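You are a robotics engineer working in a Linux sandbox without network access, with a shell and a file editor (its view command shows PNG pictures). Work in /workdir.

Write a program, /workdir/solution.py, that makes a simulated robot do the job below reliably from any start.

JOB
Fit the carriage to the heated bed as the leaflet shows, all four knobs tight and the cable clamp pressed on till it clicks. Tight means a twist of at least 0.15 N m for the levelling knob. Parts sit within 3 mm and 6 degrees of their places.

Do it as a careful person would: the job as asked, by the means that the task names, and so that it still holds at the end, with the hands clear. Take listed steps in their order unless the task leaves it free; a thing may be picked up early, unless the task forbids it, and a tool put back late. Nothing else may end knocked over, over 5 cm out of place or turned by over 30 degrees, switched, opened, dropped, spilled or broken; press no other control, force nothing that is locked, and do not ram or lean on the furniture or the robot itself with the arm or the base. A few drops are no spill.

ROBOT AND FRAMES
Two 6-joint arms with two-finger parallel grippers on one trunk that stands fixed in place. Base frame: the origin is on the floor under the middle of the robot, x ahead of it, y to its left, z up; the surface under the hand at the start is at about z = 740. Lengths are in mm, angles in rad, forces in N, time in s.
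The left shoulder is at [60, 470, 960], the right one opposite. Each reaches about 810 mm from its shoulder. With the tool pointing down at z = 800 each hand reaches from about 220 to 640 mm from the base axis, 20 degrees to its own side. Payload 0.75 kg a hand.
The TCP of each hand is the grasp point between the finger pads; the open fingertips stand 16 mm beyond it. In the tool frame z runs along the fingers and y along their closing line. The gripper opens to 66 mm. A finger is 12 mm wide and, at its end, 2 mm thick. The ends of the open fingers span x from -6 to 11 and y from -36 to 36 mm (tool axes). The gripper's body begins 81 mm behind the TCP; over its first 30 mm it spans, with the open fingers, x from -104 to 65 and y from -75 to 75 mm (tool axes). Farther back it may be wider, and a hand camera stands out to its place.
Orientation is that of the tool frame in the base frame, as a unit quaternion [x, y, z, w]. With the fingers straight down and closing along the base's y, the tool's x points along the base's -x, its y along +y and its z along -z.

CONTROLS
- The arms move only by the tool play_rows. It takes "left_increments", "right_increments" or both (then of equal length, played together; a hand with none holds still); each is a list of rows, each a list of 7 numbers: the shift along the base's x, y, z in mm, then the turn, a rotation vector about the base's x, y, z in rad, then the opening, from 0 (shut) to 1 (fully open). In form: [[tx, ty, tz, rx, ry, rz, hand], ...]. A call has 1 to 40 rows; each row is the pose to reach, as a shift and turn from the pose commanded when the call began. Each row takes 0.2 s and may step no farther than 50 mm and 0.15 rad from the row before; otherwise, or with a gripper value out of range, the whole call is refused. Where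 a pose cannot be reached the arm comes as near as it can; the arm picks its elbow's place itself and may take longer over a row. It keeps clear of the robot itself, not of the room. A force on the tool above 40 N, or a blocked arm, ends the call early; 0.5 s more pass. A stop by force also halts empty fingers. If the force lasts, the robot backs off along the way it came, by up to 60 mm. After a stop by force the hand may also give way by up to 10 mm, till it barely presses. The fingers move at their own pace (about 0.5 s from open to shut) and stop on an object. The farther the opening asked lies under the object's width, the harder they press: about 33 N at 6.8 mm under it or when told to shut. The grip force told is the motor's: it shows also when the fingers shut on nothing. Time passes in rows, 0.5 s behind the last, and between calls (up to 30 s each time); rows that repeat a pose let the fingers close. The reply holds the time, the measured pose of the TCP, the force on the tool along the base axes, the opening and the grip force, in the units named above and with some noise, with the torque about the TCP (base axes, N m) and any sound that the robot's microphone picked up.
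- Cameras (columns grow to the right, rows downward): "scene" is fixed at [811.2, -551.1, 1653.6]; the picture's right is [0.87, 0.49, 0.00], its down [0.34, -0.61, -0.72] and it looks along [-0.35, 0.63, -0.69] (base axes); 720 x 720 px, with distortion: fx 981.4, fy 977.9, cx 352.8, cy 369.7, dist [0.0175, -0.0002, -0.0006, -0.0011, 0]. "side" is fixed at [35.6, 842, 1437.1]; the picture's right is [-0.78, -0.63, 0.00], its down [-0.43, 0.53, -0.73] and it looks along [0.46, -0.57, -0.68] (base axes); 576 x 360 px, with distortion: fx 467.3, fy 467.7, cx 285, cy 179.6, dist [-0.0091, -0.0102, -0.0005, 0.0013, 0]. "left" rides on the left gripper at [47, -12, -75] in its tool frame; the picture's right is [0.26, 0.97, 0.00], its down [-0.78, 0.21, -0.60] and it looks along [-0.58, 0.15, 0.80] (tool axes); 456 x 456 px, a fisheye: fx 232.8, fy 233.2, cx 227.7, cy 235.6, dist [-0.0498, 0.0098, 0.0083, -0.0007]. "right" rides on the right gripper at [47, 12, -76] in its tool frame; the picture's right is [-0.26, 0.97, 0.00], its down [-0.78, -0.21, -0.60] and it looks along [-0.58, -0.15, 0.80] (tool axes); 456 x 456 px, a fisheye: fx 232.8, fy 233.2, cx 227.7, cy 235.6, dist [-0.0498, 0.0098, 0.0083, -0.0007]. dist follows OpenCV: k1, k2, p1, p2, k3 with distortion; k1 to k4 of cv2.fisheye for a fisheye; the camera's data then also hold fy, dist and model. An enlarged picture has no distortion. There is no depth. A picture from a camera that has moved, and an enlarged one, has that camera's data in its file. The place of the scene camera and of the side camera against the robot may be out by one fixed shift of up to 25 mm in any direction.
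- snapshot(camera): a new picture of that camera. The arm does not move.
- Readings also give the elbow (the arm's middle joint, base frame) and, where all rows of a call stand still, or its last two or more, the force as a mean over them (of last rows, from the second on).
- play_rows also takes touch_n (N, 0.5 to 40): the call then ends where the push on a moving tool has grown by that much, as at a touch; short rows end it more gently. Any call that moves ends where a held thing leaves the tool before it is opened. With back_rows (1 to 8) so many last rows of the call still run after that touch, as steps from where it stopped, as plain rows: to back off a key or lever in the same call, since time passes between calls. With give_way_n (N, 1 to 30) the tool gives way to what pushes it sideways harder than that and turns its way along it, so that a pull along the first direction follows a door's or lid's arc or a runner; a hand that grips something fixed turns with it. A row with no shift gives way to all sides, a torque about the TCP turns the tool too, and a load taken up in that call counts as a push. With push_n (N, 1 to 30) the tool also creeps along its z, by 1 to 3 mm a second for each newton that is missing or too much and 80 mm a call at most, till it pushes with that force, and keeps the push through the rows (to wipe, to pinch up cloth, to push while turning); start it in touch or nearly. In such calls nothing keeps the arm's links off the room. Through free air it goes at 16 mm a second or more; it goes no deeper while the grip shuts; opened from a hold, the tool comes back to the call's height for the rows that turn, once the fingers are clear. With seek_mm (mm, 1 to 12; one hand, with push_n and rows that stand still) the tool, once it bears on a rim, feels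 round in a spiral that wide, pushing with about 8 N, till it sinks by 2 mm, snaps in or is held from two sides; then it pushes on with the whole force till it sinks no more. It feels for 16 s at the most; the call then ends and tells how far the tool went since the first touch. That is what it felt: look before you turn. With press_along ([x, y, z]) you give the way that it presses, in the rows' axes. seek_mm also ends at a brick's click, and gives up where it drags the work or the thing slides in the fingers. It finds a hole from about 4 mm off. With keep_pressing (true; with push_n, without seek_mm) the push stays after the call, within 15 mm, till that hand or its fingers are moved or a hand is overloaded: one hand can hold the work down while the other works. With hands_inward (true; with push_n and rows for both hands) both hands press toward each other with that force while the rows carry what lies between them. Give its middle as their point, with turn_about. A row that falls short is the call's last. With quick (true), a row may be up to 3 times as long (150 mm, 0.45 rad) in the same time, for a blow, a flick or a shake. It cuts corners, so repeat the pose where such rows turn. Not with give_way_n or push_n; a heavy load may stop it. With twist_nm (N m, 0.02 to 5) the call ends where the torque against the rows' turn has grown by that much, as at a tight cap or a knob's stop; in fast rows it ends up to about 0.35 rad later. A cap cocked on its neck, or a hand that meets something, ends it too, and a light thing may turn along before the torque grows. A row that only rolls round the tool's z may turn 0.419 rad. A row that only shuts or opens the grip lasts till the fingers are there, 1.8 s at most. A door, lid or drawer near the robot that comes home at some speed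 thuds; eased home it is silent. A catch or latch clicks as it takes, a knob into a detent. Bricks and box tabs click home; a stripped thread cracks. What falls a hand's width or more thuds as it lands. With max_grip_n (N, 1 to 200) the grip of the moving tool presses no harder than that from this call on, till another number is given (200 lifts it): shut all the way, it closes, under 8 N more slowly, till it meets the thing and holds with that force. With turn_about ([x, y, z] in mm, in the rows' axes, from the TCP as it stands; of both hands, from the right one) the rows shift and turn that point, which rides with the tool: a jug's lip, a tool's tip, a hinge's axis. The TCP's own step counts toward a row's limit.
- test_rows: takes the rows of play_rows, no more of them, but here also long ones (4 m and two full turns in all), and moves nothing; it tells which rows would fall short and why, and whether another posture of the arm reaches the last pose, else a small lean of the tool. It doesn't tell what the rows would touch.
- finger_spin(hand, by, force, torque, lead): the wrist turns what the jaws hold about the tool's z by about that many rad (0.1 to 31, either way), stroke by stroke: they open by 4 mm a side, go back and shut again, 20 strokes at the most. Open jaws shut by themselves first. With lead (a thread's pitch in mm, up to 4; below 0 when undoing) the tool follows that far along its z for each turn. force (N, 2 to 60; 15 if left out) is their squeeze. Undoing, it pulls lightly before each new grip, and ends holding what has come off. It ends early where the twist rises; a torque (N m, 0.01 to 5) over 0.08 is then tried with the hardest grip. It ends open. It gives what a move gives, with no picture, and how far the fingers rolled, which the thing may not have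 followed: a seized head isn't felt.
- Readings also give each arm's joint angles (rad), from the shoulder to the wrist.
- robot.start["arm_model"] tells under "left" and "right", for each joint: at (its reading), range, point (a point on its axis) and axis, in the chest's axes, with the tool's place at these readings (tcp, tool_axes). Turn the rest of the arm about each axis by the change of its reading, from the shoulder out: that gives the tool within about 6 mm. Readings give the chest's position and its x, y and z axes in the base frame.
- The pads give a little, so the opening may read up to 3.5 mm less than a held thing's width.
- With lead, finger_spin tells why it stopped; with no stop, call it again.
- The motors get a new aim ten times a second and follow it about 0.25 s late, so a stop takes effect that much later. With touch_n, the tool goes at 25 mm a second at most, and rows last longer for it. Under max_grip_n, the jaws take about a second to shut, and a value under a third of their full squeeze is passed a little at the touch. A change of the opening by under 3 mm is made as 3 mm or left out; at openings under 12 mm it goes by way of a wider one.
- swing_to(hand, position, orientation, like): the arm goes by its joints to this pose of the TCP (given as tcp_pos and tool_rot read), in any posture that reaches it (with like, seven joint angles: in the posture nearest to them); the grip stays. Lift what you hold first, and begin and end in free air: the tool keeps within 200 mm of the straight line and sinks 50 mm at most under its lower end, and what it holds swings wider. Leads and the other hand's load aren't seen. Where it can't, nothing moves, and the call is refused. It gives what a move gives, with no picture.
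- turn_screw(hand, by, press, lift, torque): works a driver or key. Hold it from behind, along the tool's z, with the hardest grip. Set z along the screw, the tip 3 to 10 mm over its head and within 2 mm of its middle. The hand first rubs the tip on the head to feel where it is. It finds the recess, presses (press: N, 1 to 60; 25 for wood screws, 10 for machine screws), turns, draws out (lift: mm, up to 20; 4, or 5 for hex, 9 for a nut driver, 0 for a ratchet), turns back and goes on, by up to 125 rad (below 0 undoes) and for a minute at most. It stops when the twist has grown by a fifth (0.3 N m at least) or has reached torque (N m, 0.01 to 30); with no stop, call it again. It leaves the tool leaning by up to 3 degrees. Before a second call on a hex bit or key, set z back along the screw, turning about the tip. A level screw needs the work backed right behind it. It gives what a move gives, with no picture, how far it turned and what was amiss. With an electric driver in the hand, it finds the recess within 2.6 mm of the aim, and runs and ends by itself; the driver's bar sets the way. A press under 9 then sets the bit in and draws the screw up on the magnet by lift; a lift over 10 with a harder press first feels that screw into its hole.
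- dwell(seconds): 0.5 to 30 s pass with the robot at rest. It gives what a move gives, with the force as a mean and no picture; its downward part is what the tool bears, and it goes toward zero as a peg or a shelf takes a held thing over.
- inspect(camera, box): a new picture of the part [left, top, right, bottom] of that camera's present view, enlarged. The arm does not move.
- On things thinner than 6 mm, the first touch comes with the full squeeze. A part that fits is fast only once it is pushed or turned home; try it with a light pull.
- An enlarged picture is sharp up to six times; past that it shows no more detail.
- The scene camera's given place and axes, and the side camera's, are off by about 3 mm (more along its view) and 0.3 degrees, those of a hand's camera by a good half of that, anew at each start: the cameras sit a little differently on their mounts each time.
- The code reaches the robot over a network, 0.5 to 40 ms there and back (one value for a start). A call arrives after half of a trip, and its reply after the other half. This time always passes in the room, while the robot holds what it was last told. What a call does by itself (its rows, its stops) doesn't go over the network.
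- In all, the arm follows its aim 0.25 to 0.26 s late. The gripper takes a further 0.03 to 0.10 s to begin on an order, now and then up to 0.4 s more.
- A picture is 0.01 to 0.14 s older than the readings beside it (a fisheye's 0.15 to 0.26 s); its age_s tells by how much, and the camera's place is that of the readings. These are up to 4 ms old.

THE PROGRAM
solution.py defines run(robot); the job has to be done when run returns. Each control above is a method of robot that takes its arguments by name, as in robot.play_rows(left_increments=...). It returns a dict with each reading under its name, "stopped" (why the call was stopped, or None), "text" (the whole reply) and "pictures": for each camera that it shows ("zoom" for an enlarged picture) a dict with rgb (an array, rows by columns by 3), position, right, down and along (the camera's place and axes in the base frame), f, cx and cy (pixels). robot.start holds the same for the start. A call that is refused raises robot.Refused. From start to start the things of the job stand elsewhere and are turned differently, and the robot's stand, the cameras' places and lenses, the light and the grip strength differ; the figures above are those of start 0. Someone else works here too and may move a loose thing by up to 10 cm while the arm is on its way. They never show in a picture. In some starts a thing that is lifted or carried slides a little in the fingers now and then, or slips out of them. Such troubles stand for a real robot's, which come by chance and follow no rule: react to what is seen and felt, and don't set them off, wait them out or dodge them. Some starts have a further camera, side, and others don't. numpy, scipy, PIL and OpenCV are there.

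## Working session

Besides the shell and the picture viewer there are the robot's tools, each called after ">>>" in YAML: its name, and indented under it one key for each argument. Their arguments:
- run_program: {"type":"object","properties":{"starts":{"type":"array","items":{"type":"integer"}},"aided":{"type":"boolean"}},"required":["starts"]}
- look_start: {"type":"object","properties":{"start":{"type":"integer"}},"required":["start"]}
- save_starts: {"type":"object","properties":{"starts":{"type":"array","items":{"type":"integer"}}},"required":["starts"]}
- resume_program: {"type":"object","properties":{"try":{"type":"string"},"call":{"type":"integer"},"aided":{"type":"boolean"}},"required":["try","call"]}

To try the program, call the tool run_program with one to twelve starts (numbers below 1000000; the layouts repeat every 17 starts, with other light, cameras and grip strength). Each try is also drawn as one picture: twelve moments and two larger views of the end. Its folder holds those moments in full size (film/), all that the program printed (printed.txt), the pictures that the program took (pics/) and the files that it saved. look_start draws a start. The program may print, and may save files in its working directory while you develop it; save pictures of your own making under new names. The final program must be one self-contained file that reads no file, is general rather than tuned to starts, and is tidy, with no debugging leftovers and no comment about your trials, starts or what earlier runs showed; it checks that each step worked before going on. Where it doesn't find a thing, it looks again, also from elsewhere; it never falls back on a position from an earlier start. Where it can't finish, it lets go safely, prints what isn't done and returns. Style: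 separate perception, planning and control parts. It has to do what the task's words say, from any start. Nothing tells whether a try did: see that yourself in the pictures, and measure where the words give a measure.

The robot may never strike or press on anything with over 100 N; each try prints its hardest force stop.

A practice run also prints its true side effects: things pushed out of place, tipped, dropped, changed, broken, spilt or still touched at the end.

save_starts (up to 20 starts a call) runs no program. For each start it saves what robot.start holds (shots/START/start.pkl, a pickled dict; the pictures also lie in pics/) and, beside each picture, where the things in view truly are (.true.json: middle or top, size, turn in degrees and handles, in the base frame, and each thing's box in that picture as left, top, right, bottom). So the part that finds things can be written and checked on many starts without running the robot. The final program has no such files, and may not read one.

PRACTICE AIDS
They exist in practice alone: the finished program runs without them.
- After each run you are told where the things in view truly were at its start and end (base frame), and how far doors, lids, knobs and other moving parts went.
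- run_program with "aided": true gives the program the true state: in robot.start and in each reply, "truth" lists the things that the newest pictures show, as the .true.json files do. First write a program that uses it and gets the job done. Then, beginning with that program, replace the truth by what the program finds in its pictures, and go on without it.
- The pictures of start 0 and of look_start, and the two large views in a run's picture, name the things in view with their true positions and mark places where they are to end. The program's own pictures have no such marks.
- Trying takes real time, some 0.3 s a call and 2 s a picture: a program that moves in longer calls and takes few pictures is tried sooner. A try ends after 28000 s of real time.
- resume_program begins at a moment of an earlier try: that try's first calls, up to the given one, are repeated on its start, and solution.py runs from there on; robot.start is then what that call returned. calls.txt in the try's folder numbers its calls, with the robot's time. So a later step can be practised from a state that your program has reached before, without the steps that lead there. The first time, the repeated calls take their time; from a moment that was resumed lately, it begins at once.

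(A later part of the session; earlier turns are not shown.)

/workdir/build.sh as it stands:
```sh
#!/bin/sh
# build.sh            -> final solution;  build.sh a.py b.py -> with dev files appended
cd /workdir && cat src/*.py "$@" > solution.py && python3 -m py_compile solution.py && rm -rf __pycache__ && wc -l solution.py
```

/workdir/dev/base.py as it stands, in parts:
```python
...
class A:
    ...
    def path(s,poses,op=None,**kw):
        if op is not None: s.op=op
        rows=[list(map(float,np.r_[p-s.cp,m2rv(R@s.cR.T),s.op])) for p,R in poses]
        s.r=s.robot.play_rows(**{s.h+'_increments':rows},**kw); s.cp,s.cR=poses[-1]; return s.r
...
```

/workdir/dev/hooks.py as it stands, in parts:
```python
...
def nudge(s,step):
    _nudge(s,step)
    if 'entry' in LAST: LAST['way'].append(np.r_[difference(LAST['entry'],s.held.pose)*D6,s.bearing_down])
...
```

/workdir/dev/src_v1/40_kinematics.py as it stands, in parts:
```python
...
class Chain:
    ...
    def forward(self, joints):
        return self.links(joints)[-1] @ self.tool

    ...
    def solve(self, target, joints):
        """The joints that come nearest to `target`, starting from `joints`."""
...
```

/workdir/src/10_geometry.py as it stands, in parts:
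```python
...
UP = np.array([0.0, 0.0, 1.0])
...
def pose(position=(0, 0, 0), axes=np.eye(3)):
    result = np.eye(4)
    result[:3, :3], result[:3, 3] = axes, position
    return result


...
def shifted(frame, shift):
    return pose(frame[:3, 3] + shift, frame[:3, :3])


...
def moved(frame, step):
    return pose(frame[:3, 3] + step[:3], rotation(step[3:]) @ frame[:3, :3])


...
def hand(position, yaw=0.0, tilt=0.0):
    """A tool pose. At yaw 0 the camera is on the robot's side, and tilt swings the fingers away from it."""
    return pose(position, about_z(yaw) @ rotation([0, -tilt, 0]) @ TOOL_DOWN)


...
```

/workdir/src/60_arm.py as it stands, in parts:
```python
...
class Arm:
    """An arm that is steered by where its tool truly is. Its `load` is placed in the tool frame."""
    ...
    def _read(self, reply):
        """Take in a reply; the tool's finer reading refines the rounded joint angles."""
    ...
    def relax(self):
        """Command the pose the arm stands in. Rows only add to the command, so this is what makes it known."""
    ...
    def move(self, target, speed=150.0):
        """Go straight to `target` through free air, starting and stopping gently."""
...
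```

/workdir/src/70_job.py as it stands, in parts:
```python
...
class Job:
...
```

```bash
cd /workdir && cat dev/hooks.py dev/opt.py; ls dev runs | head -120
```

```text
# ---------------- development hooks ----------------
import pickle, time, traceback, sys, os, functools
np.set_printoptions(precision=2,suppress=True,linewidth=220)
RESUME=None; STOP_AFTER=None; D6=np.array([1,1,1,57.3,57.3,57.3])
KINDS={k.name:k for k in (CLAMP,SPACER,KNOB,CARRIAGE)}
Kind.__reduce__=lambda s:(_kind,(s.name,))
def _kind(n): return KINDS[n]
class Rec:
    def __init__(s,robot):
        s.robot=robot; s.Refused=robot.Refused; s.log=[]; s.n=-1; s.start=robot.start; s.truth=None; s.clock=0; s.shots=[]
        if RESUME: s.n=RESUME[1]-1; s.start=_unpack(pickle.load(open('/workdir/runs/%s/start.pkl'%RESUME[0],'rb')))
        pickle.dump(_pack(s.start),open('start.pkl','wb')); s.keep('start',{},robot.start)
    def keep(s,n,k,r):
        s.n+=1; s.log.append((s.n,n,k,_pack(r))); s.clock=r.get('clock',s.clock)
        if r.get('truth'): s.truth=r['truth']
        if r.get('stopped') or r.get('heard'): say('  !',n,{a:b for a,b in k.items() if 'incr' not in a},r.get('stopped'),r.get('heard'))
    def __getattr__(s,n):
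        def f(**k):
            try: r=getattr(s.robot,n)(**k)
            except s.Refused as e: say('  REFUSED',n,e); raise
            s.keep(n,k,r); return r
        return f
def _pack(r): r=dict(r); r['pictures']={c:dict(p,rgb=cv2.imencode('.png',p['rgb'])[1].tobytes()) for c,p in r.get('pictures',{}).items()}; return r
def _unpack(r): r=dict(r); r['pictures']={c:dict(p,rgb=cv2.imdecode(np.frombuffer(p['rgb'],np.uint8),1)) for c,p in r.get('pictures',{}).items()}; return r
REC=None; TRACE_=[]; DEPTH=[0]
def say(*a):
    line=' '.join(str(x) for x in a); TRACE_.append('[%d %.0f]%s%s'%(REC.n if REC else 0,REC.clock if REC else 0,' '*DEPTH[0],' '.join(line.split())))
def wrap(owner,name,before=None,after=None):
    old=getattr(owner,name) if isinstance(owner,type) else owner[name]
    static=isinstance(owner,type) and isinstance(owner.__dict__[name],staticmethod)
    def new(*a,**k):
        if before: before(*a,**k)
        n=REC.n; DEPTH[0]+=1
        try: r=old(*a,**k)
        except Trouble as t:
            if not hasattr(t,'told'): t.told=1; say('TROUBLE in',name,t)
            raise
        finally: DEPTH[0]-=1
        if after: after(r,REC.n-n,*a,**k)
        return r
    if isinstance(owner,type): setattr(owner,name,staticmethod(new) if static else new)
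    else: owner[name]=new
_view0=Arm._view
def _view(s,p,f):
    v=_view0(s,p,f); v.call=REC.n; return v
Arm._view=_view
def shot(tag,views,fit,**k): REC.shots.append(dict(k,tag=tag,views=[(v.call,v.pose,v.blockers) for v in views],fit=tuple(fit) if fit else None,n=REC.n))
def fs(f): return '%.2f/%d'%(f.share,f.count)
def truth(name,near):
    c=[t for t in REC.truth or [] if name in t['name']]
    t=min(c,key=lambda t:length(np.array(t['centre'])-near),default=None)
    return t and 'T(%d,%d,%d y%d t%d)'%(*t['centre'],t['yaw'],t['tilt']) or ''
G=globals()
def _standing(r,n,view,kind,guess,doubt): shot('standing',[view],r,kind=kind.name,guess=guess); say('standing',kind.name,fs(r),r.pose[:3,3],difference(r.pose,guess)[:3],truth(kind.name,r.pose[:3,3]))
def _held(r,n,views,kind,guess,width): shot('held',views,r,kind=kind.name,guess=guess,width=width); say('held',fs(r),'w',width,difference(r.pose,guess)*D6)
wrap(G,'fit_standing',after=_standing); wrap(G,'fit_held',after=_held)
LAST={}
wrap(G,'fit_bed',after=lambda r,n,views,*a:LAST.update(bed=(views,r)))
def _bed(r,n,job,view,held=()): shot('bed',*LAST['bed']); say('bed',r,fs(LAST['bed'][1]),difference(LAST['bed'][1].pose,LAST['was'])*D6)
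wrap(Job,'refit_bed',lambda job,*a:LAST.update(was=job.bench.bed),_bed)
wrap(Calibration,'adjust',after=lambda r,n,c,s,*a:say('sight',fs(LAST['bed'][1]),'dist %d'%length(s[-1].placed[:3,3]),*(['misfit',r[1],'err',c.errors*([1e3]*6+[1]*3+[1e3]*3)] if len(s)>7 else [])))
wrap(Job,'notice',after=lambda r,n,job,arm,view:shot('notice',[view],None,bed=job.bench.bed,leaflet=job.bench.leaflet))
wrap(Job,'survey',lambda j:say('survey'),lambda r,n,j:say('known',' '.join('%s(%d,%d)'%(p.kind.name[-5:],*p.place[:2]) for p in j.bench.loose),'leaflet',bool(j.bench.leaflet) and min(np.arange(500,900),key=lambda x:abs(gap(np.array([[x,200,741.]]),j.bench.leaflet)+.1-.5))))
wrap(Arm,'settle',after=lambda r,n,a,t,*b,**k:say('settle',n,difference(a.tool,t)[:3]))
_nudge=Arm.nudge
def nudge(s,step):
    _nudge(s,step)
    if 'entry' in LAST: LAST['way'].append(np.r_[difference(LAST['entry'],s.held.pose)*D6,s.bearing_down])
Arm.nudge=nudge
def _lower(r,n,a,entry,*b,**k):
    W=np.array(LAST['way']).reshape(-1,7); del LAST['entry']; REC.shots.append(dict(tag='way',way=W,n=REC.n,ok=r))
    say('lower',r,n,'end',W[-1] if len(W) else '','at entry',W[np.abs(W[:,2]).argmin()][[0,1,5,6]] if len(W) else '')
wrap(Arm,'lower',lambda a,e,*b,**k:LAST.update(entry=e,way=[]),_lower)
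wrap(Arm,'roll',after=lambda r,n,a,to,*b,**k:k and say('roll',r,b,'%.2f'%a.joints[5],'w',a.width,'T',a.reply[a.side+'_ft_torque'][2],'lag %.1f'%(a.lag[5]*1e3)))
wrap(Arm,'press',after=lambda r,n,a,f:say('press',f,difference(a.tool,a.grasp.tool)*D6))
wrap(Job,'close_on',after=lambda r,n,a,g,*b:say('gripped',a.side,a.width,'tilt %.2f open %d yaw %.2f'%(g.tilt,g.opening,hand_yaw(g.tool))))
for _n in ('pick','put_down','bring_near','land','calibrate','withdraw','release','see_seated'):
    wrap(Job,_n,functools.partial(lambda n,j,*a:say(n,*[x.side if isinstance(x,Arm) else x.place if isinstance(x,Part) else '' for x in a]),_n))
STATES={}
class Enough(Exception): pass
def _insist(job,action,step):
    STATES[REC.n]=pickle.dumps(dict(bench=dict(job.bench.__dict__,fitted=[STEPS.index(s) for s in job.bench.fitted],loose=[(p.kind.name,p.pose) for p in job.bench.loose]),fastened=[STEPS.index(s) for s in job.fastened],
        arms=[dict(errors=a.calibration.errors,aim=a.aim,opening=a.opening,calibrated=a.calibrated,heard=a.heard) for a in (job.left,job.right)]))
    say('=====',action.__name__,STEPS.index(step),step.kind.name,truth('heated bed',0))
    if STOP_AFTER is not None and STEPS.index(step)>STOP_AFTER: raise Enough
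wrap(Job,'insist',_insist)
def restore(job):
    S=pickle.loads(pickle.load(open('/workdir/runs/%s/states.pkl'%RESUME[0],'rb'))[RESUME[1]]); b=job.bench; b.__dict__.update(S['bench'])
    b.fitted=[STEPS[i] for i in b.fitted]; b.loose=[Part(KINDS[k],P) for k,P in b.loose]; job.fastened=[STEPS[i] for i in S['fastened']]
    r=REC.robot.start if 'left_tcp_pos' in REC.robot.start else REC.dwell(seconds=.5)
    for a,s in zip((job.left,job.right),S['arms']): a.calibration.errors=s.pop('errors'); a._read(r); a.__dict__.update(s)
_run=run
def run(robot):
    global REC
    t0=time.time(); REC=Rec(robot)
    if RESUME: Job.prepare=restore
    try: _run(REC)
    except Enough: pass
    except Exception: traceback.print_exc(file=sys.stdout); say(traceback.format_exc())
    finally:
        pickle.dump((REC.log,REC.shots),open('log.pkl','wb')); pickle.dump(STATES,open('states.pkl','wb')); open('trace.txt','w').write('\n'.join(TRACE_)+'\n')
        print('calls',REC.n,'real %.0f s'%(time.time()-t0))
STOP_AFTER=0
dev:
base.py
bedfit.pkl
d1.pkl
d10.pkl
d11.pkl
d4.pkl
d7.pkl
d9.pkl
e1.py
e10.py
e11.py
e12.py
e13.py
e14.py
e15.py
e2.py
e3.py
e4.py
e5.py
e6.py
e7.py
e8.py
e9.py
fit.py
fit2.py
hooks.py
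hooks_rec.py
hooks_vis.py
load.py
m_011_start16.pkl
m_011_start3.pkl
opt.py
plot.py
rect.py
src_v1
t1.py
t10.py
t11.py
t12.py
t13.py
t14.py
t15.py
t16.py
t17.py
t18.py
t19.py
t2.py
t20.py
t21.py
t22.py
t23.py
t24.py
t25.py
t26.py
t27.py
t28.py
t29.py
t3.py
t30.py
t31.py
t32.py
t4.py
t5.py
t6.py
t7.py
t8.py
t9.py
x_common.py

runs:
002_start8
003_start4
004_start4
005_start14
005_start4
006_start11
006_start4
006_start9
007_start1
007_start10
007_start7
008_start7
009_start16
009_start4
010_start16
011_start16
011_start3
012_start16
013_start16
014_start16
015_start33
015_start50
016_start33
017_start20
017_start21
017_start33
017_start50
018_start50
019_start50
020_start50
021_start33
022_start18
022_start29
```

```bash
cd /workdir; cat runs/022_start29/trace.txt | cut -c1-220
```

```text
[5 11]calibrate left
[10 26] sight 0.95/813 dist 364
[12 30] sight 0.79/629 dist 203
[17 41] sight 0.79/963 dist 338
[20 50] sight 0.82/905 dist 203
[22 54] sight 0.96/674 dist 205
[24 62] sight 0.96/871 dist 188
[28 74] sight 0.84/847 dist 194
[30 78] sight 1.00/621 dist 223 misfit [4.83 2.26 2.31 1.3 1.53 1.07 1.1 2.34] err [ -0.13 -4.23 -0.55 35.3 2.27 -37.45 -0.6 0.1 -0.55 0.65 -3.84 0.2 ]
[30 78] sight 1.00/621 dist 223 misfit [4.83 2.26 2.31 1.3 1.53 1.07 1.1 2.34] err [ -0.03 -4.23 -0.55 35.3 2.27 -37.45 -0.6 0.1 -0.55 0.65 -3.84 0.2 ]
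[30 78]survey
[36 95]  standing cable clamp 0.89/83 [403.69 -26.23 743. ] [-1.84 2.1 3. ] T(409,-21,747 y-83 t0)
[37 95]  standing spacer 1.00/104 [365. 94.91 741.14] [-0.02 0.29 1.14] T(369,101,749 y-67 t0)
[38 95]  standing spacer 1.00/104 [359.57 33.66 740.67] [-0.71 0.47 0.67] T(364,40,749 y-88 t0)
[39 95]  standing spacer 1.00/84 [369.4 -81.63 741.06] [-0.01 -0.08 1.06] T(374,-74,749 y-73 t0)
[40 95]  standing spacer 0.15/16 [532.33 130.95 738.46] [ 7.21 0.59 -1.54] T(369,101,749 y-67 t0)
[41 95]  standing knob 0.95/201 [411.72 97.86 741. ] [-0.93 0.89 1. ] T(415,105,747 y-91 t0)
[42 95]  standing knob 0.98/208 [472.89 59.24 741.52] [-2. 1.46 1.52] T(477,67,747 y-84 t0)
[43 95]  standing knob 1.00/211 [521.93 131.1 741.73] [-2.09 -0.04 1.73] T(525,139,747 y-60 t0)
[46 100]  standing spacer 1.00/104 [296.2 -22.1 741.73] [-0.12 1.18 1.73] T(301,-17,749 y-66 t0)
[47 100]  standing knob 0.99/209 [310.16 150.38 740.39] [-0.48 -1.03 0.39] T(314,156,747 y-103 t0)
[47 100]known riage(436,533) clamp(403,-26) pacer(364,94) pacer(359,33) pacer(369,-81) knob(411,97) knob(472,59) knob(521,131) pacer(296,-22) knob(310,150) leaflet 619
[47 100]===== fit 0 cable clamp T(426,304,758 y-87 t0)
[47 100] pick left [403.69 -26.23 743. ]
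[50 105]   standing knob 0.27/16 [483.49 65.48 733.49] [ 0.58 14.25 -6.51] T(477,67,747 y-84 t0)
[51 105]  standing cable clamp 1.00/108 [403.24 -27.69 741.04] [-0.45 -1.46 -1.96] T(409,-21,747 y-83 t0)
[58 113]   settle 5 [ 0.1 -0.17 0.87]
[59 114]  gripped left 35.4 tilt 0.25 open 51 yaw 0.11
[62 116]  held 1.00/108 w 35.4 [ 0.29 -0.77 -1.72 -0.04 1.39 0.47]
[62 116] land
[68 129]  settle 3 [1.04 0.7 1.11]
[70 129]  held 1.00/108 w 35.4 [ 0.1 -0. -0.13 0.05 -0.03 0.1 ]
[70 129]  bed True 1.00/447 [-0.88 -0.61 0.73 0.08 0.14 0.04]
[80 138]  lower False 10 end [ 2.18 -0.64 -1.7 -0.16 -0.54 0.15 -3.58] at entry [ 2.18 -0.64 0.15 -3.58]
[85 145]  settle 3 [-1.07 0.43 0.01]
[87 145]  held 1.00/108 w 35.4 [-0.02 0.04 0.06 0.04 -0.12 0.04]
[87 145]  bed True 1.00/448 [ 0.25 0.02 -0.09 0.11 -0.29 -0.01]
[99 156]  lower False 12 end [-1.65 0.07 -1.92 0.14 0.37 -0.12 -1.61] at entry [-1.65 0.07 -0.12 -1.61]
[103 161]  settle 2 [-0.53 0.2 1.39]
[105 161]  held 1.00/108 w 35.4 [ 0.02 -0.04 -0.05 -0.07 0.05 -0.05]
[105 161]  bed True 1.00/457 [-0.14 -0.2 -0.34 -0.04 0.09 0.02]
[115 170]  lower False 10 end [ 1.49 -0.51 -2.37 0.04 -0.29 0.02 -3.05] at entry [ 1.49 -0.51 0.02 -3.05]
[120 176]  settle 3 [ 0.23 0.62 -0.39]
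[122 176]  held 1.00/108 w 35.4 [-0.05 0.03 0.08 0.05 -0.02 0.04]
[122 176]  bed True 1.00/445 [-0.03 0.1 0.11 0.05 0.01 0. ]
[138 191]  lower True 16 end [ 0.35 -0.54 5.03 -0.21 0.06 -0.14 -2.3 ] at entry [ 0.6 -0.19 0.34 -2.12]
[140 191]  held 0.99/107 w 35.4 [-0.01 -0.07 0.01 -0.2 0.02 -0.14]
[140 191]  bed True 1.00/403 [-0.14 0.38 0.15 -0.09 -0.14 0.01]
[141 192]  lower True 1 end [ 0.04 0.09 6.65 -0.05 -0.1 -0.16 -2.4 ] at entry [ 0.04 0.09 -0.16 -2.4 ]
[141 192] release left
[144 197] see_seated
[145 197]  bed True 1.00/524 [ 0.33 -0.31 0.25 -0.04 0.38 0.01]
[146 197]  standing cable clamp 1.00/108 [489.12 300.44 746.21] [-0.24 0.2 2.01] T(491,308,751 y-87 t0)
[146 197]===== click 0 cable clamp T(426,305,758 y-87 t0)
[146 197] see_seated
[147 197]  bed True 1.00/524 [-0.04 0.03 -0.05 -0.01 0.01 0. ]
[148 197]  standing cable clamp 1.00/108 [489.17 300.37 746.23] [-0.15 0.09 2.08] T(491,308,751 y-87 t0)
[157 209]  settle 6 [ 0.73 -0.18 0.82]
[158 211] gripped left 35.4 tilt 0.00 open 51 yaw 0.04
[160 214] press 16 [ 1.38 -0.36 0.11 0.13 -0.3 -0.09]
[161 216]  ! play_rows {'push_n': 23, 'press_along': [0, 0, -1]} None snap
[162 217] press 23 [ 1.92 -0.63 -1.43 0.15 -0.25 -0.09]
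[162 217] release left
[165 221]===== fit 1 spacer T(427,304,758 y-88 t0)
```

```bash
cd /workdir && cat dev/plot.py; python3 - <<'E'
import pickle,numpy as np
np.set_printoptions(precision=2,suppress=True,linewidth=200)
for r in ('022_start29','022_start18'):
    log,shots=pickle.load(open(f'runs/{r}/log.pkl','rb'))
    for s in shots:
        if s['tag']=='way':
            print(r,s['n'],s['ok']); print(s['way'])
E
```

```text
import numpy as np, cv2
COL=[(200,0,0),(0,140,0),(0,0,220),(0,160,200),(160,0,160),(90,90,90),(200,140,0)]
def plot(series,w=500,h=330,title='',lines=True):
    im=np.full((h,w,3),255,np.uint8)
    X=np.concatenate([np.asarray(s[0],float) for s in series]);Y=np.concatenate([np.asarray(s[1],float) for s in series])
    x0,x1,y0,y1=np.nanmin(X),np.nanmax(X)+1e-9,np.nanmin(Y),np.nanmax(Y)+1e-9
    f=lambda x,y:(int(45+(x-x0)/(x1-x0)*(w-55)),int(h-22-(y-y0)/(y1-y0)*(h-45)))
    for t in np.linspace(0,1,5):
        x=x0+t*(x1-x0);y=y0+t*(y1-y0)
        cv2.line(im,f(x,y0),f(x,y1),(225,)*3);cv2.line(im,f(x0,y),f(x1,y),(225,)*3)
        cv2.putText(im,'%.3g'%x,(f(x,y0)[0]-15,h-6),0,.4,(0,0,0));cv2.putText(im,'%.3g'%y,(1,f(x0,y)[1]+4),0,.4,(0,0,0))
    for k,(x,y) in enumerate(series):
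        P=[f(a,b) for a,b in zip(x,y) if np.isfinite(b)]
        for i,p in enumerate(P):
            cv2.circle(im,p,2,COL[k%7],-1)
            if i and lines: cv2.line(im,P[i-1],p,COL[k%7])
    cv2.putText(im,title,(50,14),0,.5,(0,0,0)); return im
def grid(ims,cols,out):
    h=max(i.shape[0] for i in ims);w=max(i.shape[1] for i in ims)
    G=np.full((h*((len(ims)+cols-1)//cols),w*cols,3),255,np.uint8)
    for k,i in enumerate(ims): G[k//cols*h:k//cols*h+i.shape[0],k%cols*w:k%cols*w+i.shape[1]]=i
    cv2.imwrite(out,G)
022_start29 80 False
[[ -2.34  -1.3  -14.29  -0.07   0.37  -0.03  -1.8 ]
 [ -2.17  -1.13 -12.99  -0.03   0.37  -0.21  -1.9 ]
 [ -1.38  -0.11 -11.99   0.14   0.18   0.17  -1.72]
 [ -1.08  -0.12 -10.61   0.23   0.24   0.28  -1.92]
 [ -0.87  -0.13  -9.59   0.23   0.2    0.29  -1.74]
 [ -0.4   -0.97  -7.38  -0.13   0.19  -0.27  -2.71]
 [  1.32   0.65  -5.32  -0.02  -0.19   0.02  -3.57]
 [  2.17   0.54  -3.95  -0.07  -0.39   0.09  -3.73]
 [  1.69  -0.18  -2.91  -0.09  -0.39   0.18  -3.57]
 [  2.18  -0.64  -1.7   -0.16  -0.54   0.15  -3.58]]
022_start29 99 False
[[  1.97  -0.98 -11.52  -0.25  -0.68  -0.08  -5.13]
 [ -0.18  -0.6  -11.87  -0.13  -0.16   0.05  -3.61]
 [ -0.17  -0.42  -9.93  -0.19  -0.23   0.13  -4.34]
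 [ -0.42  -0.28  -9.46  -0.12  -0.17   0.07  -3.62]
 [ -0.28  -0.36  -8.6   -0.17  -0.24   0.07  -3.28]
 [ -0.53  -0.35  -6.66  -0.14  -0.19   0.01  -4.02]
 [ -1.11  -0.23  -6.41  -0.08  -0.06  -0.07  -3.08]
 [ -1.95   0.04  -6.37   0.04   0.18  -0.15  -1.94]
 [ -1.8   -0.01  -6.1    0.04   0.14  -0.18  -1.01]
 [ -1.86   0.19  -4.31   0.06   0.23  -0.12  -1.61]
 [ -1.51  -0.49  -3.58   0.01   0.26  -0.24  -1.13]
 [ -1.65   0.07  -1.92   0.14   0.37  -0.12  -1.61]]
022_start29 115 False
[[  0.51  -0.76 -14.62  -0.27  -0.24   0.05  -1.55]
 [  1.02  -1.07 -12.8   -0.29  -0.39  -0.13  -2.17]
 [  1.31  -0.97 -10.93  -0.33  -0.46  -0.04  -2.83]
 [ -0.64   0.51 -10.72   0.11   0.09   0.03  -1.9 ]
 [ -0.18   0.42 -10.25   0.12   0.07   0.05  -1.17]
 [  0.22   0.32  -8.7    0.17   0.06   0.07  -1.52]
 [  0.44   0.22  -6.99   0.16  -0.02   0.08  -2.04]
 [  1.15  -0.02  -5.3    0.12  -0.15   0.05  -2.52]
 [  1.07  -0.24  -3.59   0.13  -0.18   0.07  -3.03]
 [  1.49  -0.51  -2.37   0.04  -0.29   0.02  -3.05]]
022_start29 138 True
[[  0.11  -0.43 -12.86  -0.18  -0.41  -0.01  -2.39]
 [ -0.15  -0.69 -11.56  -0.18  -0.2   -0.01  -2.5 ]
 [  0.37  -0.89  -9.62  -0.21  -0.33  -0.18  -3.23]
 [  0.01  -0.68  -9.44  -0.14  -0.17  -0.25  -2.21]
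 [  0.24  -0.71  -7.67  -0.18  -0.22  -0.25  -2.78]
 [ -1.28   0.66  -7.23   0.12   0.19  -0.12  -2.07]
 [ -0.67   0.36  -6.3    0.09   0.18  -0.04  -1.79]
 [  0.13   0.07  -4.66   0.04   0.1    0.05  -2.22]
 [ -0.02   0.01  -3.15  -0.01   0.11   0.16  -2.54]
 [  0.5   -0.02  -1.59  -0.09   0.02   0.24  -2.9 ]
 [  0.76  -0.14  -1.39  -0.11  -0.01   0.23  -1.89]
 [  0.6   -0.19   0.04  -0.15  -0.     0.34  -2.12]
 [  0.31  -0.5    1.64  -0.18   0.1   -0.11  -2.52]
 [  0.34  -0.37   2.6   -0.16   0.07  -0.17  -2.28]
 [  0.49  -0.4    4.13  -0.19   0.04  -0.17  -2.61]
 [  0.35  -0.54   5.03  -0.21   0.06  -0.14  -2.3 ]]
022_start29 141 True
[[ 0.04  0.09  6.65 -0.05 -0.1  -0.16 -2.4 ]]
022_start18 109 True
[[ 2.59  2.53 -2.85  0.71 -0.54  0.11 -7.09]
 [ 3.    2.93 -0.46  0.87 -0.62  0.01 -8.27]
 [ 2.26  2.13  0.54  0.8  -0.56  0.01 -8.06]]
022_start18 158 False
[[ -0.83  -1.72 -13.04   1.26   0.54   0.29  -7.98]
 [  0.35  -2.17 -12.86   1.03   0.18   0.13  -6.96]
 [  0.77  -1.22 -11.23   0.36   0.28   0.17  -7.51]
 [  0.06  -0.63 -10.43   0.38   0.33   0.1   -7.11]
 [  0.17  -0.54 -10.16   0.38   0.31   0.11  -6.18]
 [  0.03  -0.5   -7.64   0.24  -0.1   -0.43  -7.5 ]
 [  0.05  -0.71  -7.62   0.1   -0.1   -0.35  -6.34]
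 [  0.    -0.74  -6.65   0.07  -0.15  -0.23  -6.11]
 [  0.18  -0.07  -5.81   0.09  -0.13  -0.15  -5.75]
 [  0.13   0.08  -4.82   0.09  -0.11  -0.14  -5.55]
 [ -0.31   0.32  -3.37   0.14  -0.01  -0.13  -5.8 ]
 [ -0.83   0.06  -3.17   0.01   0.12   0.08  -4.84]
 [ -1.01   0.23  -1.32   0.04   0.19   0.09  -5.49]
 [ -1.45   0.45  -0.55   0.09   0.35   0.11  -5.06]]
022_start18 179 False
[[ -0.85   0.62 -15.2    0.     0.54  -0.12  -4.2 ]
 [ -0.18   0.52 -13.19  -0.08   0.36  -0.07  -5.01]
 [  1.29   0.05 -10.1   -0.22  -0.05  -0.07  -6.88]
 [  1.29   0.06  -9.75  -0.23  -0.07  -0.07  -6.03]
 [  1.05   0.08  -8.84  -0.22  -0.04  -0.07  -5.75]
 [  1.92  -0.1   -6.47  -0.19  -0.31  -0.08  -6.88]
 [  1.27   0.2   -5.34  -0.09  -0.31  -0.13  -6.8 ]
 [  1.04   0.12  -4.21  -0.11  -0.35  -0.14  -6.74]
 [  1.09  -0.81  -2.26  -0.13  -0.45  -0.12  -7.48]]
022_start18 203 False
[[  1.38   0.26 -13.61   0.63  -0.55   0.23  -7.54]
 [ -1.01   0.5  -13.5    0.63   0.09   0.21  -6.51]
 [ -1.34   0.61 -13.23   0.66   0.17   0.22  -5.59]
 [ -1.21   0.99 -12.24   0.7    0.26   0.25  -5.38]
 [ -0.64  -0.24 -10.44   0.05   0.22  -0.23  -6.08]
 [ -0.04  -0.16  -8.79   0.01   0.06  -0.21  -6.52]
 [  0.05  -0.07  -8.7    0.01   0.05  -0.2   -5.42]
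 [ -1.01   0.97  -7.44   0.33   0.35   0.14  -5.45]
 [ -0.67   0.85  -7.     0.22   0.29   0.09  -4.7 ]
 [ -0.52   0.83  -6.73   0.22   0.27   0.1   -3.77]
 [ -0.56   0.98  -5.4    0.23   0.31   0.11  -3.9 ]
 [ -0.8    1.15  -5.15   0.25   0.36   0.12  -2.95]
 [  0.72   0.68  -2.34   0.21   0.2    0.13  -4.55]
 [  1.32   0.32  -0.22   0.14   0.04   0.13  -5.47]]
022_start18 226 True
[[  0.33   0.62 -13.83   0.41   0.44   0.26  -5.22]
 [  2.54  -0.25 -10.47   0.22  -0.1    0.25  -7.36]
 [  1.52   0.18  -8.93   0.23  -0.08   0.25  -7.7 ]
 [  1.47  -0.71  -7.84   0.    -0.08  -0.08  -7.63]
 [  1.69  -0.69  -7.19  -0.02  -0.16  -0.07  -7.08]
 [  0.82  -0.21  -5.83   0.    -0.11  -0.06  -7.24]
 [  0.2   -0.19  -4.39  -0.01  -0.11  -0.07  -7.49]
 [  0.16  -0.18  -3.95  -0.02  -0.14  -0.07  -6.73]
 [  0.08  -0.08  -2.63  -0.01  -0.13  -0.07  -6.85]
 [  0.17   0.    -1.21  -0.03  -0.16  -0.14  -7.07]
 [ -0.16   0.12  -0.92  -0.    -0.09  -0.14  -6.16]
 [  0.24  -0.41   0.41  -0.1   -0.23   0.19  -6.3 ]
 [  0.19  -0.26   1.94  -0.13  -0.23   0.22  -6.63]
 [  0.01  -0.35   3.53  -0.13  -0.2    0.22  -7.03]
 [ -0.92   0.37   5.33   0.05   0.21   0.15  -7.63]]
022_start18 233 True
[[ 0.44 -0.2   5.98 -1.42  0.09 -0.46 -6.6 ]
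 [ 0.37 -0.11  6.05 -1.42  0.11 -0.43 -5.48]
 [ 0.36 -0.16  6.12 -1.49  0.13 -0.38 -4.36]
 [-0.   -0.2   6.41 -1.37  0.16  0.21 -3.44]
 [ 0.   -0.19  6.5  -1.35  0.15  0.2  -2.32]]
```

```bash
cd /workdir && cat > dev/common.py <<'E'
import sys,pickle,glob
sys.path.insert(0,'/workdir/dev')
src=''.join(open(f).read() for f in sorted(glob.glob('/workdir/src/*.py')))
exec(compile(src,'sol','exec'),globals())
from plot import plot,grid
np.set_printoptions(precision=2,suppress=True,linewidth=220)
def unpack(r): r=dict(r); r['pictures']={c:dict(p,rgb=cv2.imdecode(np.frombuffer(p['rgb'],np.uint8),1)) for c,p in r.get('pictures',{}).items()}; return r
def loadrun(name):
    log,shots=pickle.load(open(f'/workdir/runs/{name}/log.pkl','rb')); start=pickle.load(open(f'/workdir/runs/{name}/start.pkl','rb'))
    return log,shots,unpack(start)
class Fake:
    def __init__(s,start): s.start=start
def series(name,side='left'):
    """call, name, kwargs, commanded joints, measured joints, reply"""
    log,shots,start=loadrun(name); arm=Arm(Fake(start),side); out=[]; aim=arm.aim
    for n,f,k,r in log[1:]:
        if f=='swing_to' and k['hand']==side: aim=pose(k['position'],Rotation.from_quat(k['orientation']).as_matrix())
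        elif f=='play_rows' and side+'_increments' in k: aim=moved(aim,np.array(k[side+'_increments'][-1][:6]))
        else: continue
        arm._read(r); out.append((n,f,k,arm.chain.solve(aim,arm.joints),arm.joints.copy(),r))
    return arm,out
E
python3 - <<'E'
exec(open('/workdir/dev/common.py').read())
arm,S=series('022_start29')
for (n,f,k,c,m,r),(n0,_,_,c0,m0,r0) in zip(S[1:],S):
    if 63<=n<=141: print(n,len(k.get('left_increments',[])),'%.2f'%(r['clock']-r0['clock']),'dcmd',np.round((c-c0)*1e3,1),'dmeas',np.round((m-m0)*1e3,1),'lag',np.round((c-m)*1e3,1))
E
```

```text
63 5 1.70 dcmd [ -0.   11.  -33.3   4.1  56.7 -14.5] dmeas [ -0.   -5.2 -22.8  -0.1  49.3 -13.6] lag [  1.8 -44.5 -10.8   2.3   0.5  -1.9]
64 31 6.70 dcmd [-624.6 -605.2 1168.8   36.7 -736.6 -591.8] dmeas [-619.6 -608.  1156.1   38.  -731.3 -592.1] lag [ -3.1 -41.7   2.    1.   -4.8  -1.6]
65 5 1.50 dcmd [ -0.3  76.6  10.9 -24.3 -58.3  30.9] dmeas [ -1.3  34.9  15.6 -20.9 -58.4  27.9] lag [-2.1 -0.  -2.7 -2.4 -4.7  1.4]
66 3 1.10 dcmd [ 0.7 11.9 -2.  -4.2 -9.5  5.6] dmeas [-0.7 14.  -0.  -4.9 -9.4  7.3] lag [-0.7 -2.1 -4.7 -1.8 -4.8 -0.3]
67 2 1.00 dcmd [  0.8   3.6   1.3  -2.9 -10.7   1.6] dmeas [ 0.   5.4 -0.  -2.1 -4.   2.9] lag [  0.1  -3.8  -3.4  -2.6 -11.4  -1.7]
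68 2 0.90 dcmd [ 0.8  0.1  1.2 -1.4 -7.7 -0.5] dmeas [  0.3   0.9  -0.3  -5.1 -13.7  -0.1] lag [ 0.7 -4.7 -1.9  1.1 -5.4 -2.1]
71 2 1.00 dcmd [ 0.8  2.4  0.7  0.2 -2.3 -0.5] dmeas [-0.1  0.2  0.9 -1.9 -3.2 -0.1] lag [ 1.6 -2.5 -2.1  3.3 -4.5 -2.5]
72 2 0.90 dcmd [ 0.9  2.2  0.9  0.7 -1.8  0.5] dmeas [ 0.6  2.9  0.6 -1.7 -3.1  5.7] lag [ 1.8 -3.1 -1.7  5.7 -3.2 -7.7]
73 2 0.90 dcmd [ 0.6  2.2  0.9  1.  -2.  -1.3] dmeas [  0.1   1.7   0.4  10.1  -2.  -13.9] lag [ 2.4 -2.6 -1.2 -3.4 -3.2  4.9]
74 2 0.90 dcmd [ 0.7  2.5  0.6 -2.2 -1.7  3.9] dmeas [-0.5  1.8  3.3  0.4 -7.2 -1.6] lag [ 3.5 -1.9 -3.9 -5.9  2.3 10.4]
75 2 1.00 dcmd [ 0.8  2.9 -0.1 -2.7 -0.7  5. ] dmeas [-0.   2.1  0.5  0.  -2.   0.1] lag [ 4.4 -1.2 -4.6 -8.6  3.6 15.3]
76 2 0.90 dcmd [ 0.8  2.9 -0.2 -2.9 -0.8  5.3] dmeas [  2.8   5.3   0.2 -17.1   0.3  25.8] lag [ 2.3 -3.6 -5.   5.6  2.5 -5.2]
77 2 0.90 dcmd [ 0.   2.8 -0.1  1.4 -2.7 -2.5] dmeas [  2.4   4.3  -0.3  10.    0.  -10.3] lag [-0.  -5.  -4.8 -3.1 -0.2  2.7]
78 2 0.90 dcmd [-0.7  3.4 -0.9 -0.9 -2.5  0.6] dmeas [ 0.2  2.6  0.5  1.7  0.1 -2.2] lag [-0.9 -4.2 -6.2 -5.6 -2.8  5.5]
79 2 0.90 dcmd [-0.8  3.9 -1.9 -0.8 -2.   0.8] dmeas [-2.1  2.8 -0.5  0.2 -2.6 -3.6] lag [ 0.5 -3.1 -7.6 -6.6 -2.2  9.9]
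80 2 0.90 dcmd [-0.2  3.8 -1.8 -1.4 -1.8  2.5] dmeas [-0.5  2.6  0.1 -0.   0.2 -0. ] lag [ 0.7 -1.8 -9.5 -7.9 -4.2 12.3]
81 6 1.80 dcmd [  -0.  -124.   -21.8   48.2  126.7  -61.5] dmeas [ -0.1 -88.9 -19.1  46.7 119.2 -57.2] lag [  0.9 -36.9 -12.3  -6.5   3.3   8. ]
82 5 1.50 dcmd [  0.4  77.4  22.6 -29.5 -75.7  38.5] dmeas [  3.1  41.5  15.3 -44.4 -73.   57.5] lag [ -1.8  -1.   -5.    8.4   0.6 -10.9]
83 3 1.10 dcmd [-0.2 10.9 -1.5 -3.6 -9.2  4.1] dmeas [ 0.6 11.   1.2  5.  -9.3 -3.2] lag [-2.5 -1.1 -7.6 -0.2  0.7 -3.6]
84 2 0.90 dcmd [-1.5  5.9 -3.5 -0.3 -2.5 -0.9] dmeas [-2.2  7.3 -0.2  2.1  0.1 -3.9] lag [ -1.8  -2.5 -10.9  -2.6  -1.9  -0.7]
85 2 1.00 dcmd [-0.5  1.  -0.2 -3.2 -8.2  2.3] dmeas [-0.2  1.5 -0.8 -6.  -9.   1.9] lag [ -2.1  -3.  -10.3   0.2  -1.1  -0.2]
88 2 1.00 dcmd [ 0.2  3.1  0.2 -2.8 -5.   2.8] dmeas [-0.4  5.  -0.1 -0.1 -0.9  2. ] lag [ -1.5  -4.9 -10.   -2.5  -5.3   0.6]
89 2 0.90 dcmd [ 0.1  3.   0.6 -3.1 -6.6  3. ] dmeas [-0.6  0.6 -0.4 -5.6 -9.2  2.6] lag [-0.8 -2.5 -9.  -0.  -2.7  1. ]
90 2 0.90 dcmd [ 0.3  2.5  0.9 -1.7 -4.1  2.7] dmeas [ 0.5  5.1 -1.1 -1.3 -2.6  0.4] lag [-1.  -5.1 -6.9 -0.4 -4.3  3.3]
91 2 0.90 dcmd [ 0.2  2.4  1.2 -2.  -4.6  3.5] dmeas [-0.1  1.3  0.  -0.4 -2.6  1.7] lag [-0.6 -3.9 -5.8 -2.  -6.2  5.2]
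92 2 1.00 dcmd [ 0.2  2.4  1.3 -2.  -4.3  3. ] dmeas [ 0.1  2.2 -0.4 -0.7 -0.3  0.5] lag [ -0.5  -3.8  -4.1  -3.3 -10.2   7.7]
93 2 0.90 dcmd [ 0.2  2.4  1.4 -2.1 -4.7  3.2] dmeas [-0.2  4.7  0.2 -2.3 -5.7  3.7] lag [-0.1 -6.1 -2.9 -3.1 -9.3  7.2]
94 2 0.90 dcmd [ 0.3  2.6  0.6 -1.6 -3.   2.2] dmeas [-0.2  1.1 -0.3 -1.8 -3.   3.2] lag [ 0.4 -4.6 -2.  -2.9 -9.3  6.3]
95 2 0.90 dcmd [ 0.3  2.3  1.3 -1.6 -3.5  1.7] dmeas [-0.2  0.4  0.5 -2.3 -5.3  3.7] lag [ 0.9 -2.7 -1.2 -2.2 -7.5  4.2]
96 2 0.90 dcmd [ 0.3  1.7  2.3 -1.6 -4.   1.3] dmeas [ 0.   0.6 -0.   0.2  0.2  0.3] lag [  1.3  -1.6   1.1  -4.1 -11.7   5.2]
97 2 0.90 dcmd [ 0.3  1.8  2.1 -1.5 -4.   0.9] dmeas [ 0.4  3.9  1.4 -3.  -6.8  2.8] lag [ 1.2 -3.6  1.9 -2.6 -9.   3.4]
98 2 1.00 dcmd [ 0.3  1.8  2.2 -1.7 -4.   1.5] dmeas [-0.4  0.5  2.6 -3.8 -2.7  5.1] lag [  1.8  -2.3   1.5  -0.4 -10.3  -0.2]
99 2 0.90 dcmd [ 0.4  2.1  1.6 -1.3 -3.8  0.5] dmeas [ 0.3  3.6  1.5 -0.4 -8.1 -0.1] lag [ 2.  -3.8  1.6 -1.3 -6.   0.4]
100 6 1.70 dcmd [  -0.  -120.9  -32.3   45.5  126.3  -53.6] dmeas [  1.4 -84.  -19.9  37.2 121.4 -42. ] lag [  0.6 -40.6 -10.7   7.   -1.1 -11.2]
101 4 1.30 dcmd [ -0.3  73.8  23.5 -20.6 -57.3  26. ] dmeas [  0.5  35.4   7.9 -10.  -44.9  13. ] lag [ -0.3  -2.2   4.9  -3.6 -13.5   1.7]
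102 3 1.10 dcmd [  0.   10.9   1.5  -4.9 -12.    5.8] dmeas [ -0.4  11.3   2.7  -3.9 -13.7   3. ] lag [  0.1  -2.7   3.7  -4.6 -11.8   4.5]
103 2 1.00 dcmd [ 0.   5.   0.6 -2.3 -5.4  2.7] dmeas [ 0.3  7.   0.4 -2.9 -7.2  4. ] lag [-0.2 -4.7  3.9 -3.9 -9.9  3.3]
106 2 1.00 dcmd [ 0.   2.6  1.2 -2.3 -6.1  2.5] dmeas [-0.2  1.   4.5 -5.8 -9.2  3.2] lag [ 0.  -3.1  0.7 -0.5 -6.9  2.6]
107 2 0.90 dcmd [ 0.   2.7  0.6 -1.1 -4.7  2.1] dmeas [-0.2  4.   0.1 -0.5 -1.1  3.7] lag [  0.3  -4.4   1.1  -1.1 -10.4   1. ]
108 2 0.90 dcmd [ 0.   2.8  0.7 -1.2 -5.6  1.1] dmeas [ 0.4  4.2  0.4 -0.9 -3.4 -0.1] lag [ -0.1  -5.8   1.4  -1.4 -12.7   2.1]
109 2 1.00 dcmd [-0.   2.9  0.6 -1.6 -5.8  2. ] dmeas [ -0.4   1.2   1.2   0.9 -14.7   0.1] lag [ 0.3 -4.1  0.9 -3.9 -3.8  4. ]
110 2 0.90 dcmd [ 0.   2.6  0.6 -1.8 -2.4  2.1] dmeas [ 0.   0.1  1.9  0.  -1.9  0.1] lag [ 0.2 -1.6 -0.5 -5.7 -4.3  6. ]
111 2 0.90 dcmd [ 0.   2.8  0.1 -1.9 -2.2  2.2] dmeas [-0.3  2.6  2.2 -0.1 -5.   0.1] lag [ 0.6 -1.4 -2.6 -7.5 -1.6  8.2]
112 2 0.90 dcmd [ 0.1  3.1 -0.4 -2.3 -1.9  2.7] dmeas [-0.3  3.9  0.1  0.  -2.8  0. ] lag [ 0.9 -2.3 -3.1 -9.8 -0.6 10.8]
113 2 0.90 dcmd [-0.2  3.  -0.2 -1.5 -2.6  2. ] dmeas [ 0.1  3.2  1.3 -0.5 -2.   1.4] lag [  0.7  -2.4  -4.6 -10.8  -1.3  11.5]
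114 2 0.90 dcmd [-0.2  3.5 -1.1 -1.2 -2.3  1.4] dmeas [-0.8  4.1 -0.  -0.3 -3.9 -0.4] lag [  1.2  -3.   -5.6 -11.7   0.3  13.3]
115 2 1.00 dcmd [-0.1  3.5 -1.1 -1.3 -2.2  1.8] dmeas [ 0.2  2.8 -0.1 -1.6  0.   2.3] lag [  0.9  -2.3  -6.6 -11.4  -1.9  12.8]
116 6 1.70 dcmd [  -0.  -122.3  -24.4   52.8  122.8  -63.1] dmeas [ -0.1 -85.1 -16.   40.9 118.7 -49.5] lag [  1.  -39.5 -15.    0.6   2.2  -0.9]
117 5 1.50 dcmd [  1.7  78.   17.4 -30.4 -69.   37.2] dmeas [ -0.2  40.5   2.1 -22.1 -58.8  25.4] lag [ 2.9 -1.9  0.3 -7.7 -8.  11. ]
118 3 1.10 dcmd [  0.   10.9   1.5  -4.9 -11.9   5.8] dmeas [ -0.1  10.8   1.7  -3.4 -13.    2.5] lag [ 3.  -1.8  0.1 -9.3 -7.  14.3]
119 2 0.90 dcmd [ 0.   5.5  0.7 -2.5 -5.9  3. ] dmeas [ 0.2  6.   0.2 -5.6 -7.   7.5] lag [ 2.8 -2.3  0.5 -6.2 -5.9  9.8]
120 2 1.00 dcmd [ 0.   2.7  0.3 -1.3 -2.9  1.5] dmeas [-0.2  6.3  0.1 -1.  -2.8  1.9] lag [ 3.  -5.9  0.7 -6.5 -6.   9.4]
123 2 1.00 dcmd [ 0.3  2.4  1.5 -2.5 -5.7  2.7] dmeas [ 0.3  1.4  0.5 -0.2 -2.1 -0.3] lag [ 2.9 -4.9  1.7 -8.8 -9.7 12.3]
124 2 0.90 dcmd [ 0.2  2.3  1.7 -2.7 -5.7  3.3] dmeas [-0.1  2.   3.1 -5.7 -8.2  5.5] lag [ 3.2 -4.7  0.3 -5.8 -7.1 10.1]
125 2 0.90 dcmd [ 0.3  2.5  1.  -1.5 -4.5  2.2] dmeas [ 0.2  4.3  0.3 -1.4 -1.7  4.7] lag [ 3.2 -6.5  1.  -5.9 -9.9  7.5]
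126 2 1.00 dcmd [ 0.1  2.6  1.1 -1.5 -5.4  0.9] dmeas [ 0.2  0.3  1.1 -2.1 -4.   3.7] lag [  3.1  -4.2   1.   -5.2 -11.2   4.8]
127 2 0.90 dcmd [ 0.1  2.6  0.9 -0.8 -4.6 -0.2] dmeas [ 0.3  4.1  0.2 -1.8 -2.9  2.1] lag [  2.9  -5.7   1.7  -4.2 -12.9   2.4]
128 2 0.90 dcmd [-0.   2.6  0.9 -0.8 -4.9 -0.2] dmeas [  0.3   2.    0.1  -0.1 -11.1  -0.1] lag [ 2.5 -5.1  2.5 -5.  -6.7  2.3]
129 2 0.90 dcmd [-0.1  2.3  1.1 -1.  -2.4  0.3] dmeas [ 0.   0.7  3.  -1.5 -3.5  0.4] lag [ 2.5 -3.5  0.6 -4.4 -5.6  2.2]
130 2 0.90 dcmd [-0.1  2.4  1.1 -1.5 -3.4  1.4] dmeas [ 0.1  2.5  2.5 -1.3 -3.4 -0.1] lag [ 2.3 -3.6 -0.9 -4.6 -5.6  3.7]
131 2 0.90 dcmd [-0.   2.9  0.  -1.6 -2.8  2.1] dmeas [-0.1  3.9 -0.3 -2.  -3.4  0. ] lag [ 2.4 -4.6 -0.6 -4.2 -4.9  5.7]
132 2 1.00 dcmd [ 0.1  2.9  0.  -2.  -2.6  3.3] dmeas [ 0.7  3.3  0.6 -1.9 -1.9  1. ] lag [ 1.8 -5.  -1.1 -4.3 -5.6  8.1]
133 2 0.90 dcmd [ 0.1  3.2 -0.6 -2.1 -2.2  3.8] dmeas [-0.   0.1  0.7  0.1 -0.1 -0. ] lag [ 2.  -1.8 -2.4 -6.5 -7.7 11.9]
134 2 0.90 dcmd [ 0.1  3.4 -0.9 -2.  -2.   3.7] dmeas [-0.1  3.7 -0.3 -2.  -3.3  0. ] lag [ 2.1 -2.1 -3.  -6.5 -6.4 15.6]
135 2 0.90 dcmd [ 0.2  3.4 -0.9 -2.4 -1.9  5. ] dmeas [ 0.7  4.2 -0.1 -8.5 -3.6 16. ] lag [ 1.7 -2.9 -3.8 -0.4 -4.7  4.6]
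136 2 0.90 dcmd [ 0.1  3.1 -0.4 -1.1 -2.8  0.7] dmeas [ 0.2  2.5 -0.4 -0.3 -1.6  1.7] lag [ 1.7 -2.3 -3.8 -1.2 -5.8  3.5]
137 2 0.90 dcmd [-0.   3.1 -0.3 -0.9 -2.9 -0. ] dmeas [ 0.2  3.6  0.2 -1.9 -3.   2.1] lag [ 1.4 -2.8 -4.3 -0.2 -5.7  1.5]
138 2 1.00 dcmd [-0.   3.2 -0.5 -0.9 -2.8 -0. ] dmeas [-0.2  2.3 -0.1 -1.8 -2.3  1.1] lag [ 1.6 -1.9 -4.7  0.7 -6.2  0.3]
141 2 1.00 dcmd [ 0.   3.2 -0.5 -1.2 -2.6  1.1] dmeas [ 0.1  3.6 -1.  -0.9 -2.4  4.2] lag [ 1.6 -2.4 -4.2  0.4 -6.4 -2.9]
```

```bash
cd /workdir && cat > dev/e16.py <<'E'

def experiment(job):
    arm=job.left; arm.relax(); robot=arm.robot
    def swing(q):
        arm.aim=arm.chain.forward(q)
        arm._read(robot.swing_to(hand='left',position=arm.aim[:3,3].tolist(),orientation=Rotation.from_matrix(arm.aim[:3,:3]).as_quat().tolist(),like=np.insert(q,2,0.).tolist()))
    for mode in (0,1):
        arm.move(hand([480,300,930],0.1,0.1)); arm.move(hand([480,300,900],0.1,0.1))
        for i in range(22):
            if mode==0: arm.nudge(np.array([0,0,-1.2]))
            else: swing(arm.chain.solve(shifted(arm.aim,-1.2*UP),arm.joints))
    q=arm.chain.solve(arm.aim,arm.joints)
    for sign in (1,-1):
        for i in range(22):
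            q=q+sign*np.array([1,1.5,1.5,1.5,1.5,1.5])*1e-3; swing(q)
    raise Enough
Job.run=experiment
E
./build.sh dev/hooks.py dev/e16.py
```

```text
1716 solution.py
```

>>> run_program:
  starts: [29]
  aided: true

```text
start 29: the program ran to its end; ended at 76 s after 93 calls; force stops 0; side effects: none; picture: runs/023_start29/film.png
truly, at the start (base frame, mm): heated bed middle [426.0, 304.0, 758.0], turned -87.0 degrees; bed carriage middle [436.0, 539.0, 752.0], turned -99.0 degrees; silicone spacer middle [369.0, 101.0, 749.0], turned -67.0 degrees; silicone spacer middle [364.0, 40.0, 749.0], turned -88.0 degrees; silicone spacer middle [301.0, -17.0, 749.0], turned -66.0 degrees; silicone spacer middle [374.0, -74.0, 749.0], turned -73.0 degrees; cable clamp middle [409.0, -21.0, 747.0], turned -83.0 degrees; levelling knob middle [415.0, 105.0, 747.0], turned -91.0 degrees; levelling knob middle [314.0, 156.0, 747.0], turned -103.0 degrees; levelling knob middle [525.0, 139.0, 747.0], turned -60.0 degrees; levelling knob middle [477.0, 67.0, 747.0], turned -84.0 degrees; terminal block middle [370.0, -280.0, 750.0], turned -90.0 degrees; plug-in relay middle [370.0, -335.0, 751.0], turned -90.0 degrees; leaflet middle [714.0, 203.0, 873.0], turned -81.0 degrees; plug-in relay middle [370.0, -390.0, 751.0], turned -90.0 degrees
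truly, at the end (base frame, mm): heated bed middle [426.0, 304.0, 758.0], turned -87.0 degrees; bed carriage middle [436.0, 539.0, 752.0], turned -99.0 degrees; silicone spacer middle [369.0, 101.0, 749.0], turned -67.0 degrees; silicone spacer middle [364.0, 40.0, 749.0], turned -88.0 degrees; silicone spacer middle [301.0, -17.0, 749.0], turned -66.0 degrees; silicone spacer middle [374.0, -74.0, 749.0], turned -73.0 degrees; cable clamp middle [409.0, -21.0, 747.0], turned -83.0 degrees; levelling knob middle [415.0, 105.0, 747.0], turned -91.0 degrees; levelling knob middle [314.0, 156.0, 747.0], turned -103.0 degrees; levelling knob middle [525.0, 139.0, 747.0], turned -60.0 degrees; levelling knob middle [477.0, 67.0, 747.0], turned -84.0 degrees; leaflet middle [714.0, 203.0, 873.0], turned -81.0 degrees; terminal block middle [370.0, -280.0, 750.0], turned -90.0 degrees; plug-in relay middle [370.0, -335.0, 751.0], turned -90.0 degrees; plug-in relay middle [370.0, -390.0, 751.0], turned -90.0 degrees
calls 93 real 46 s
```

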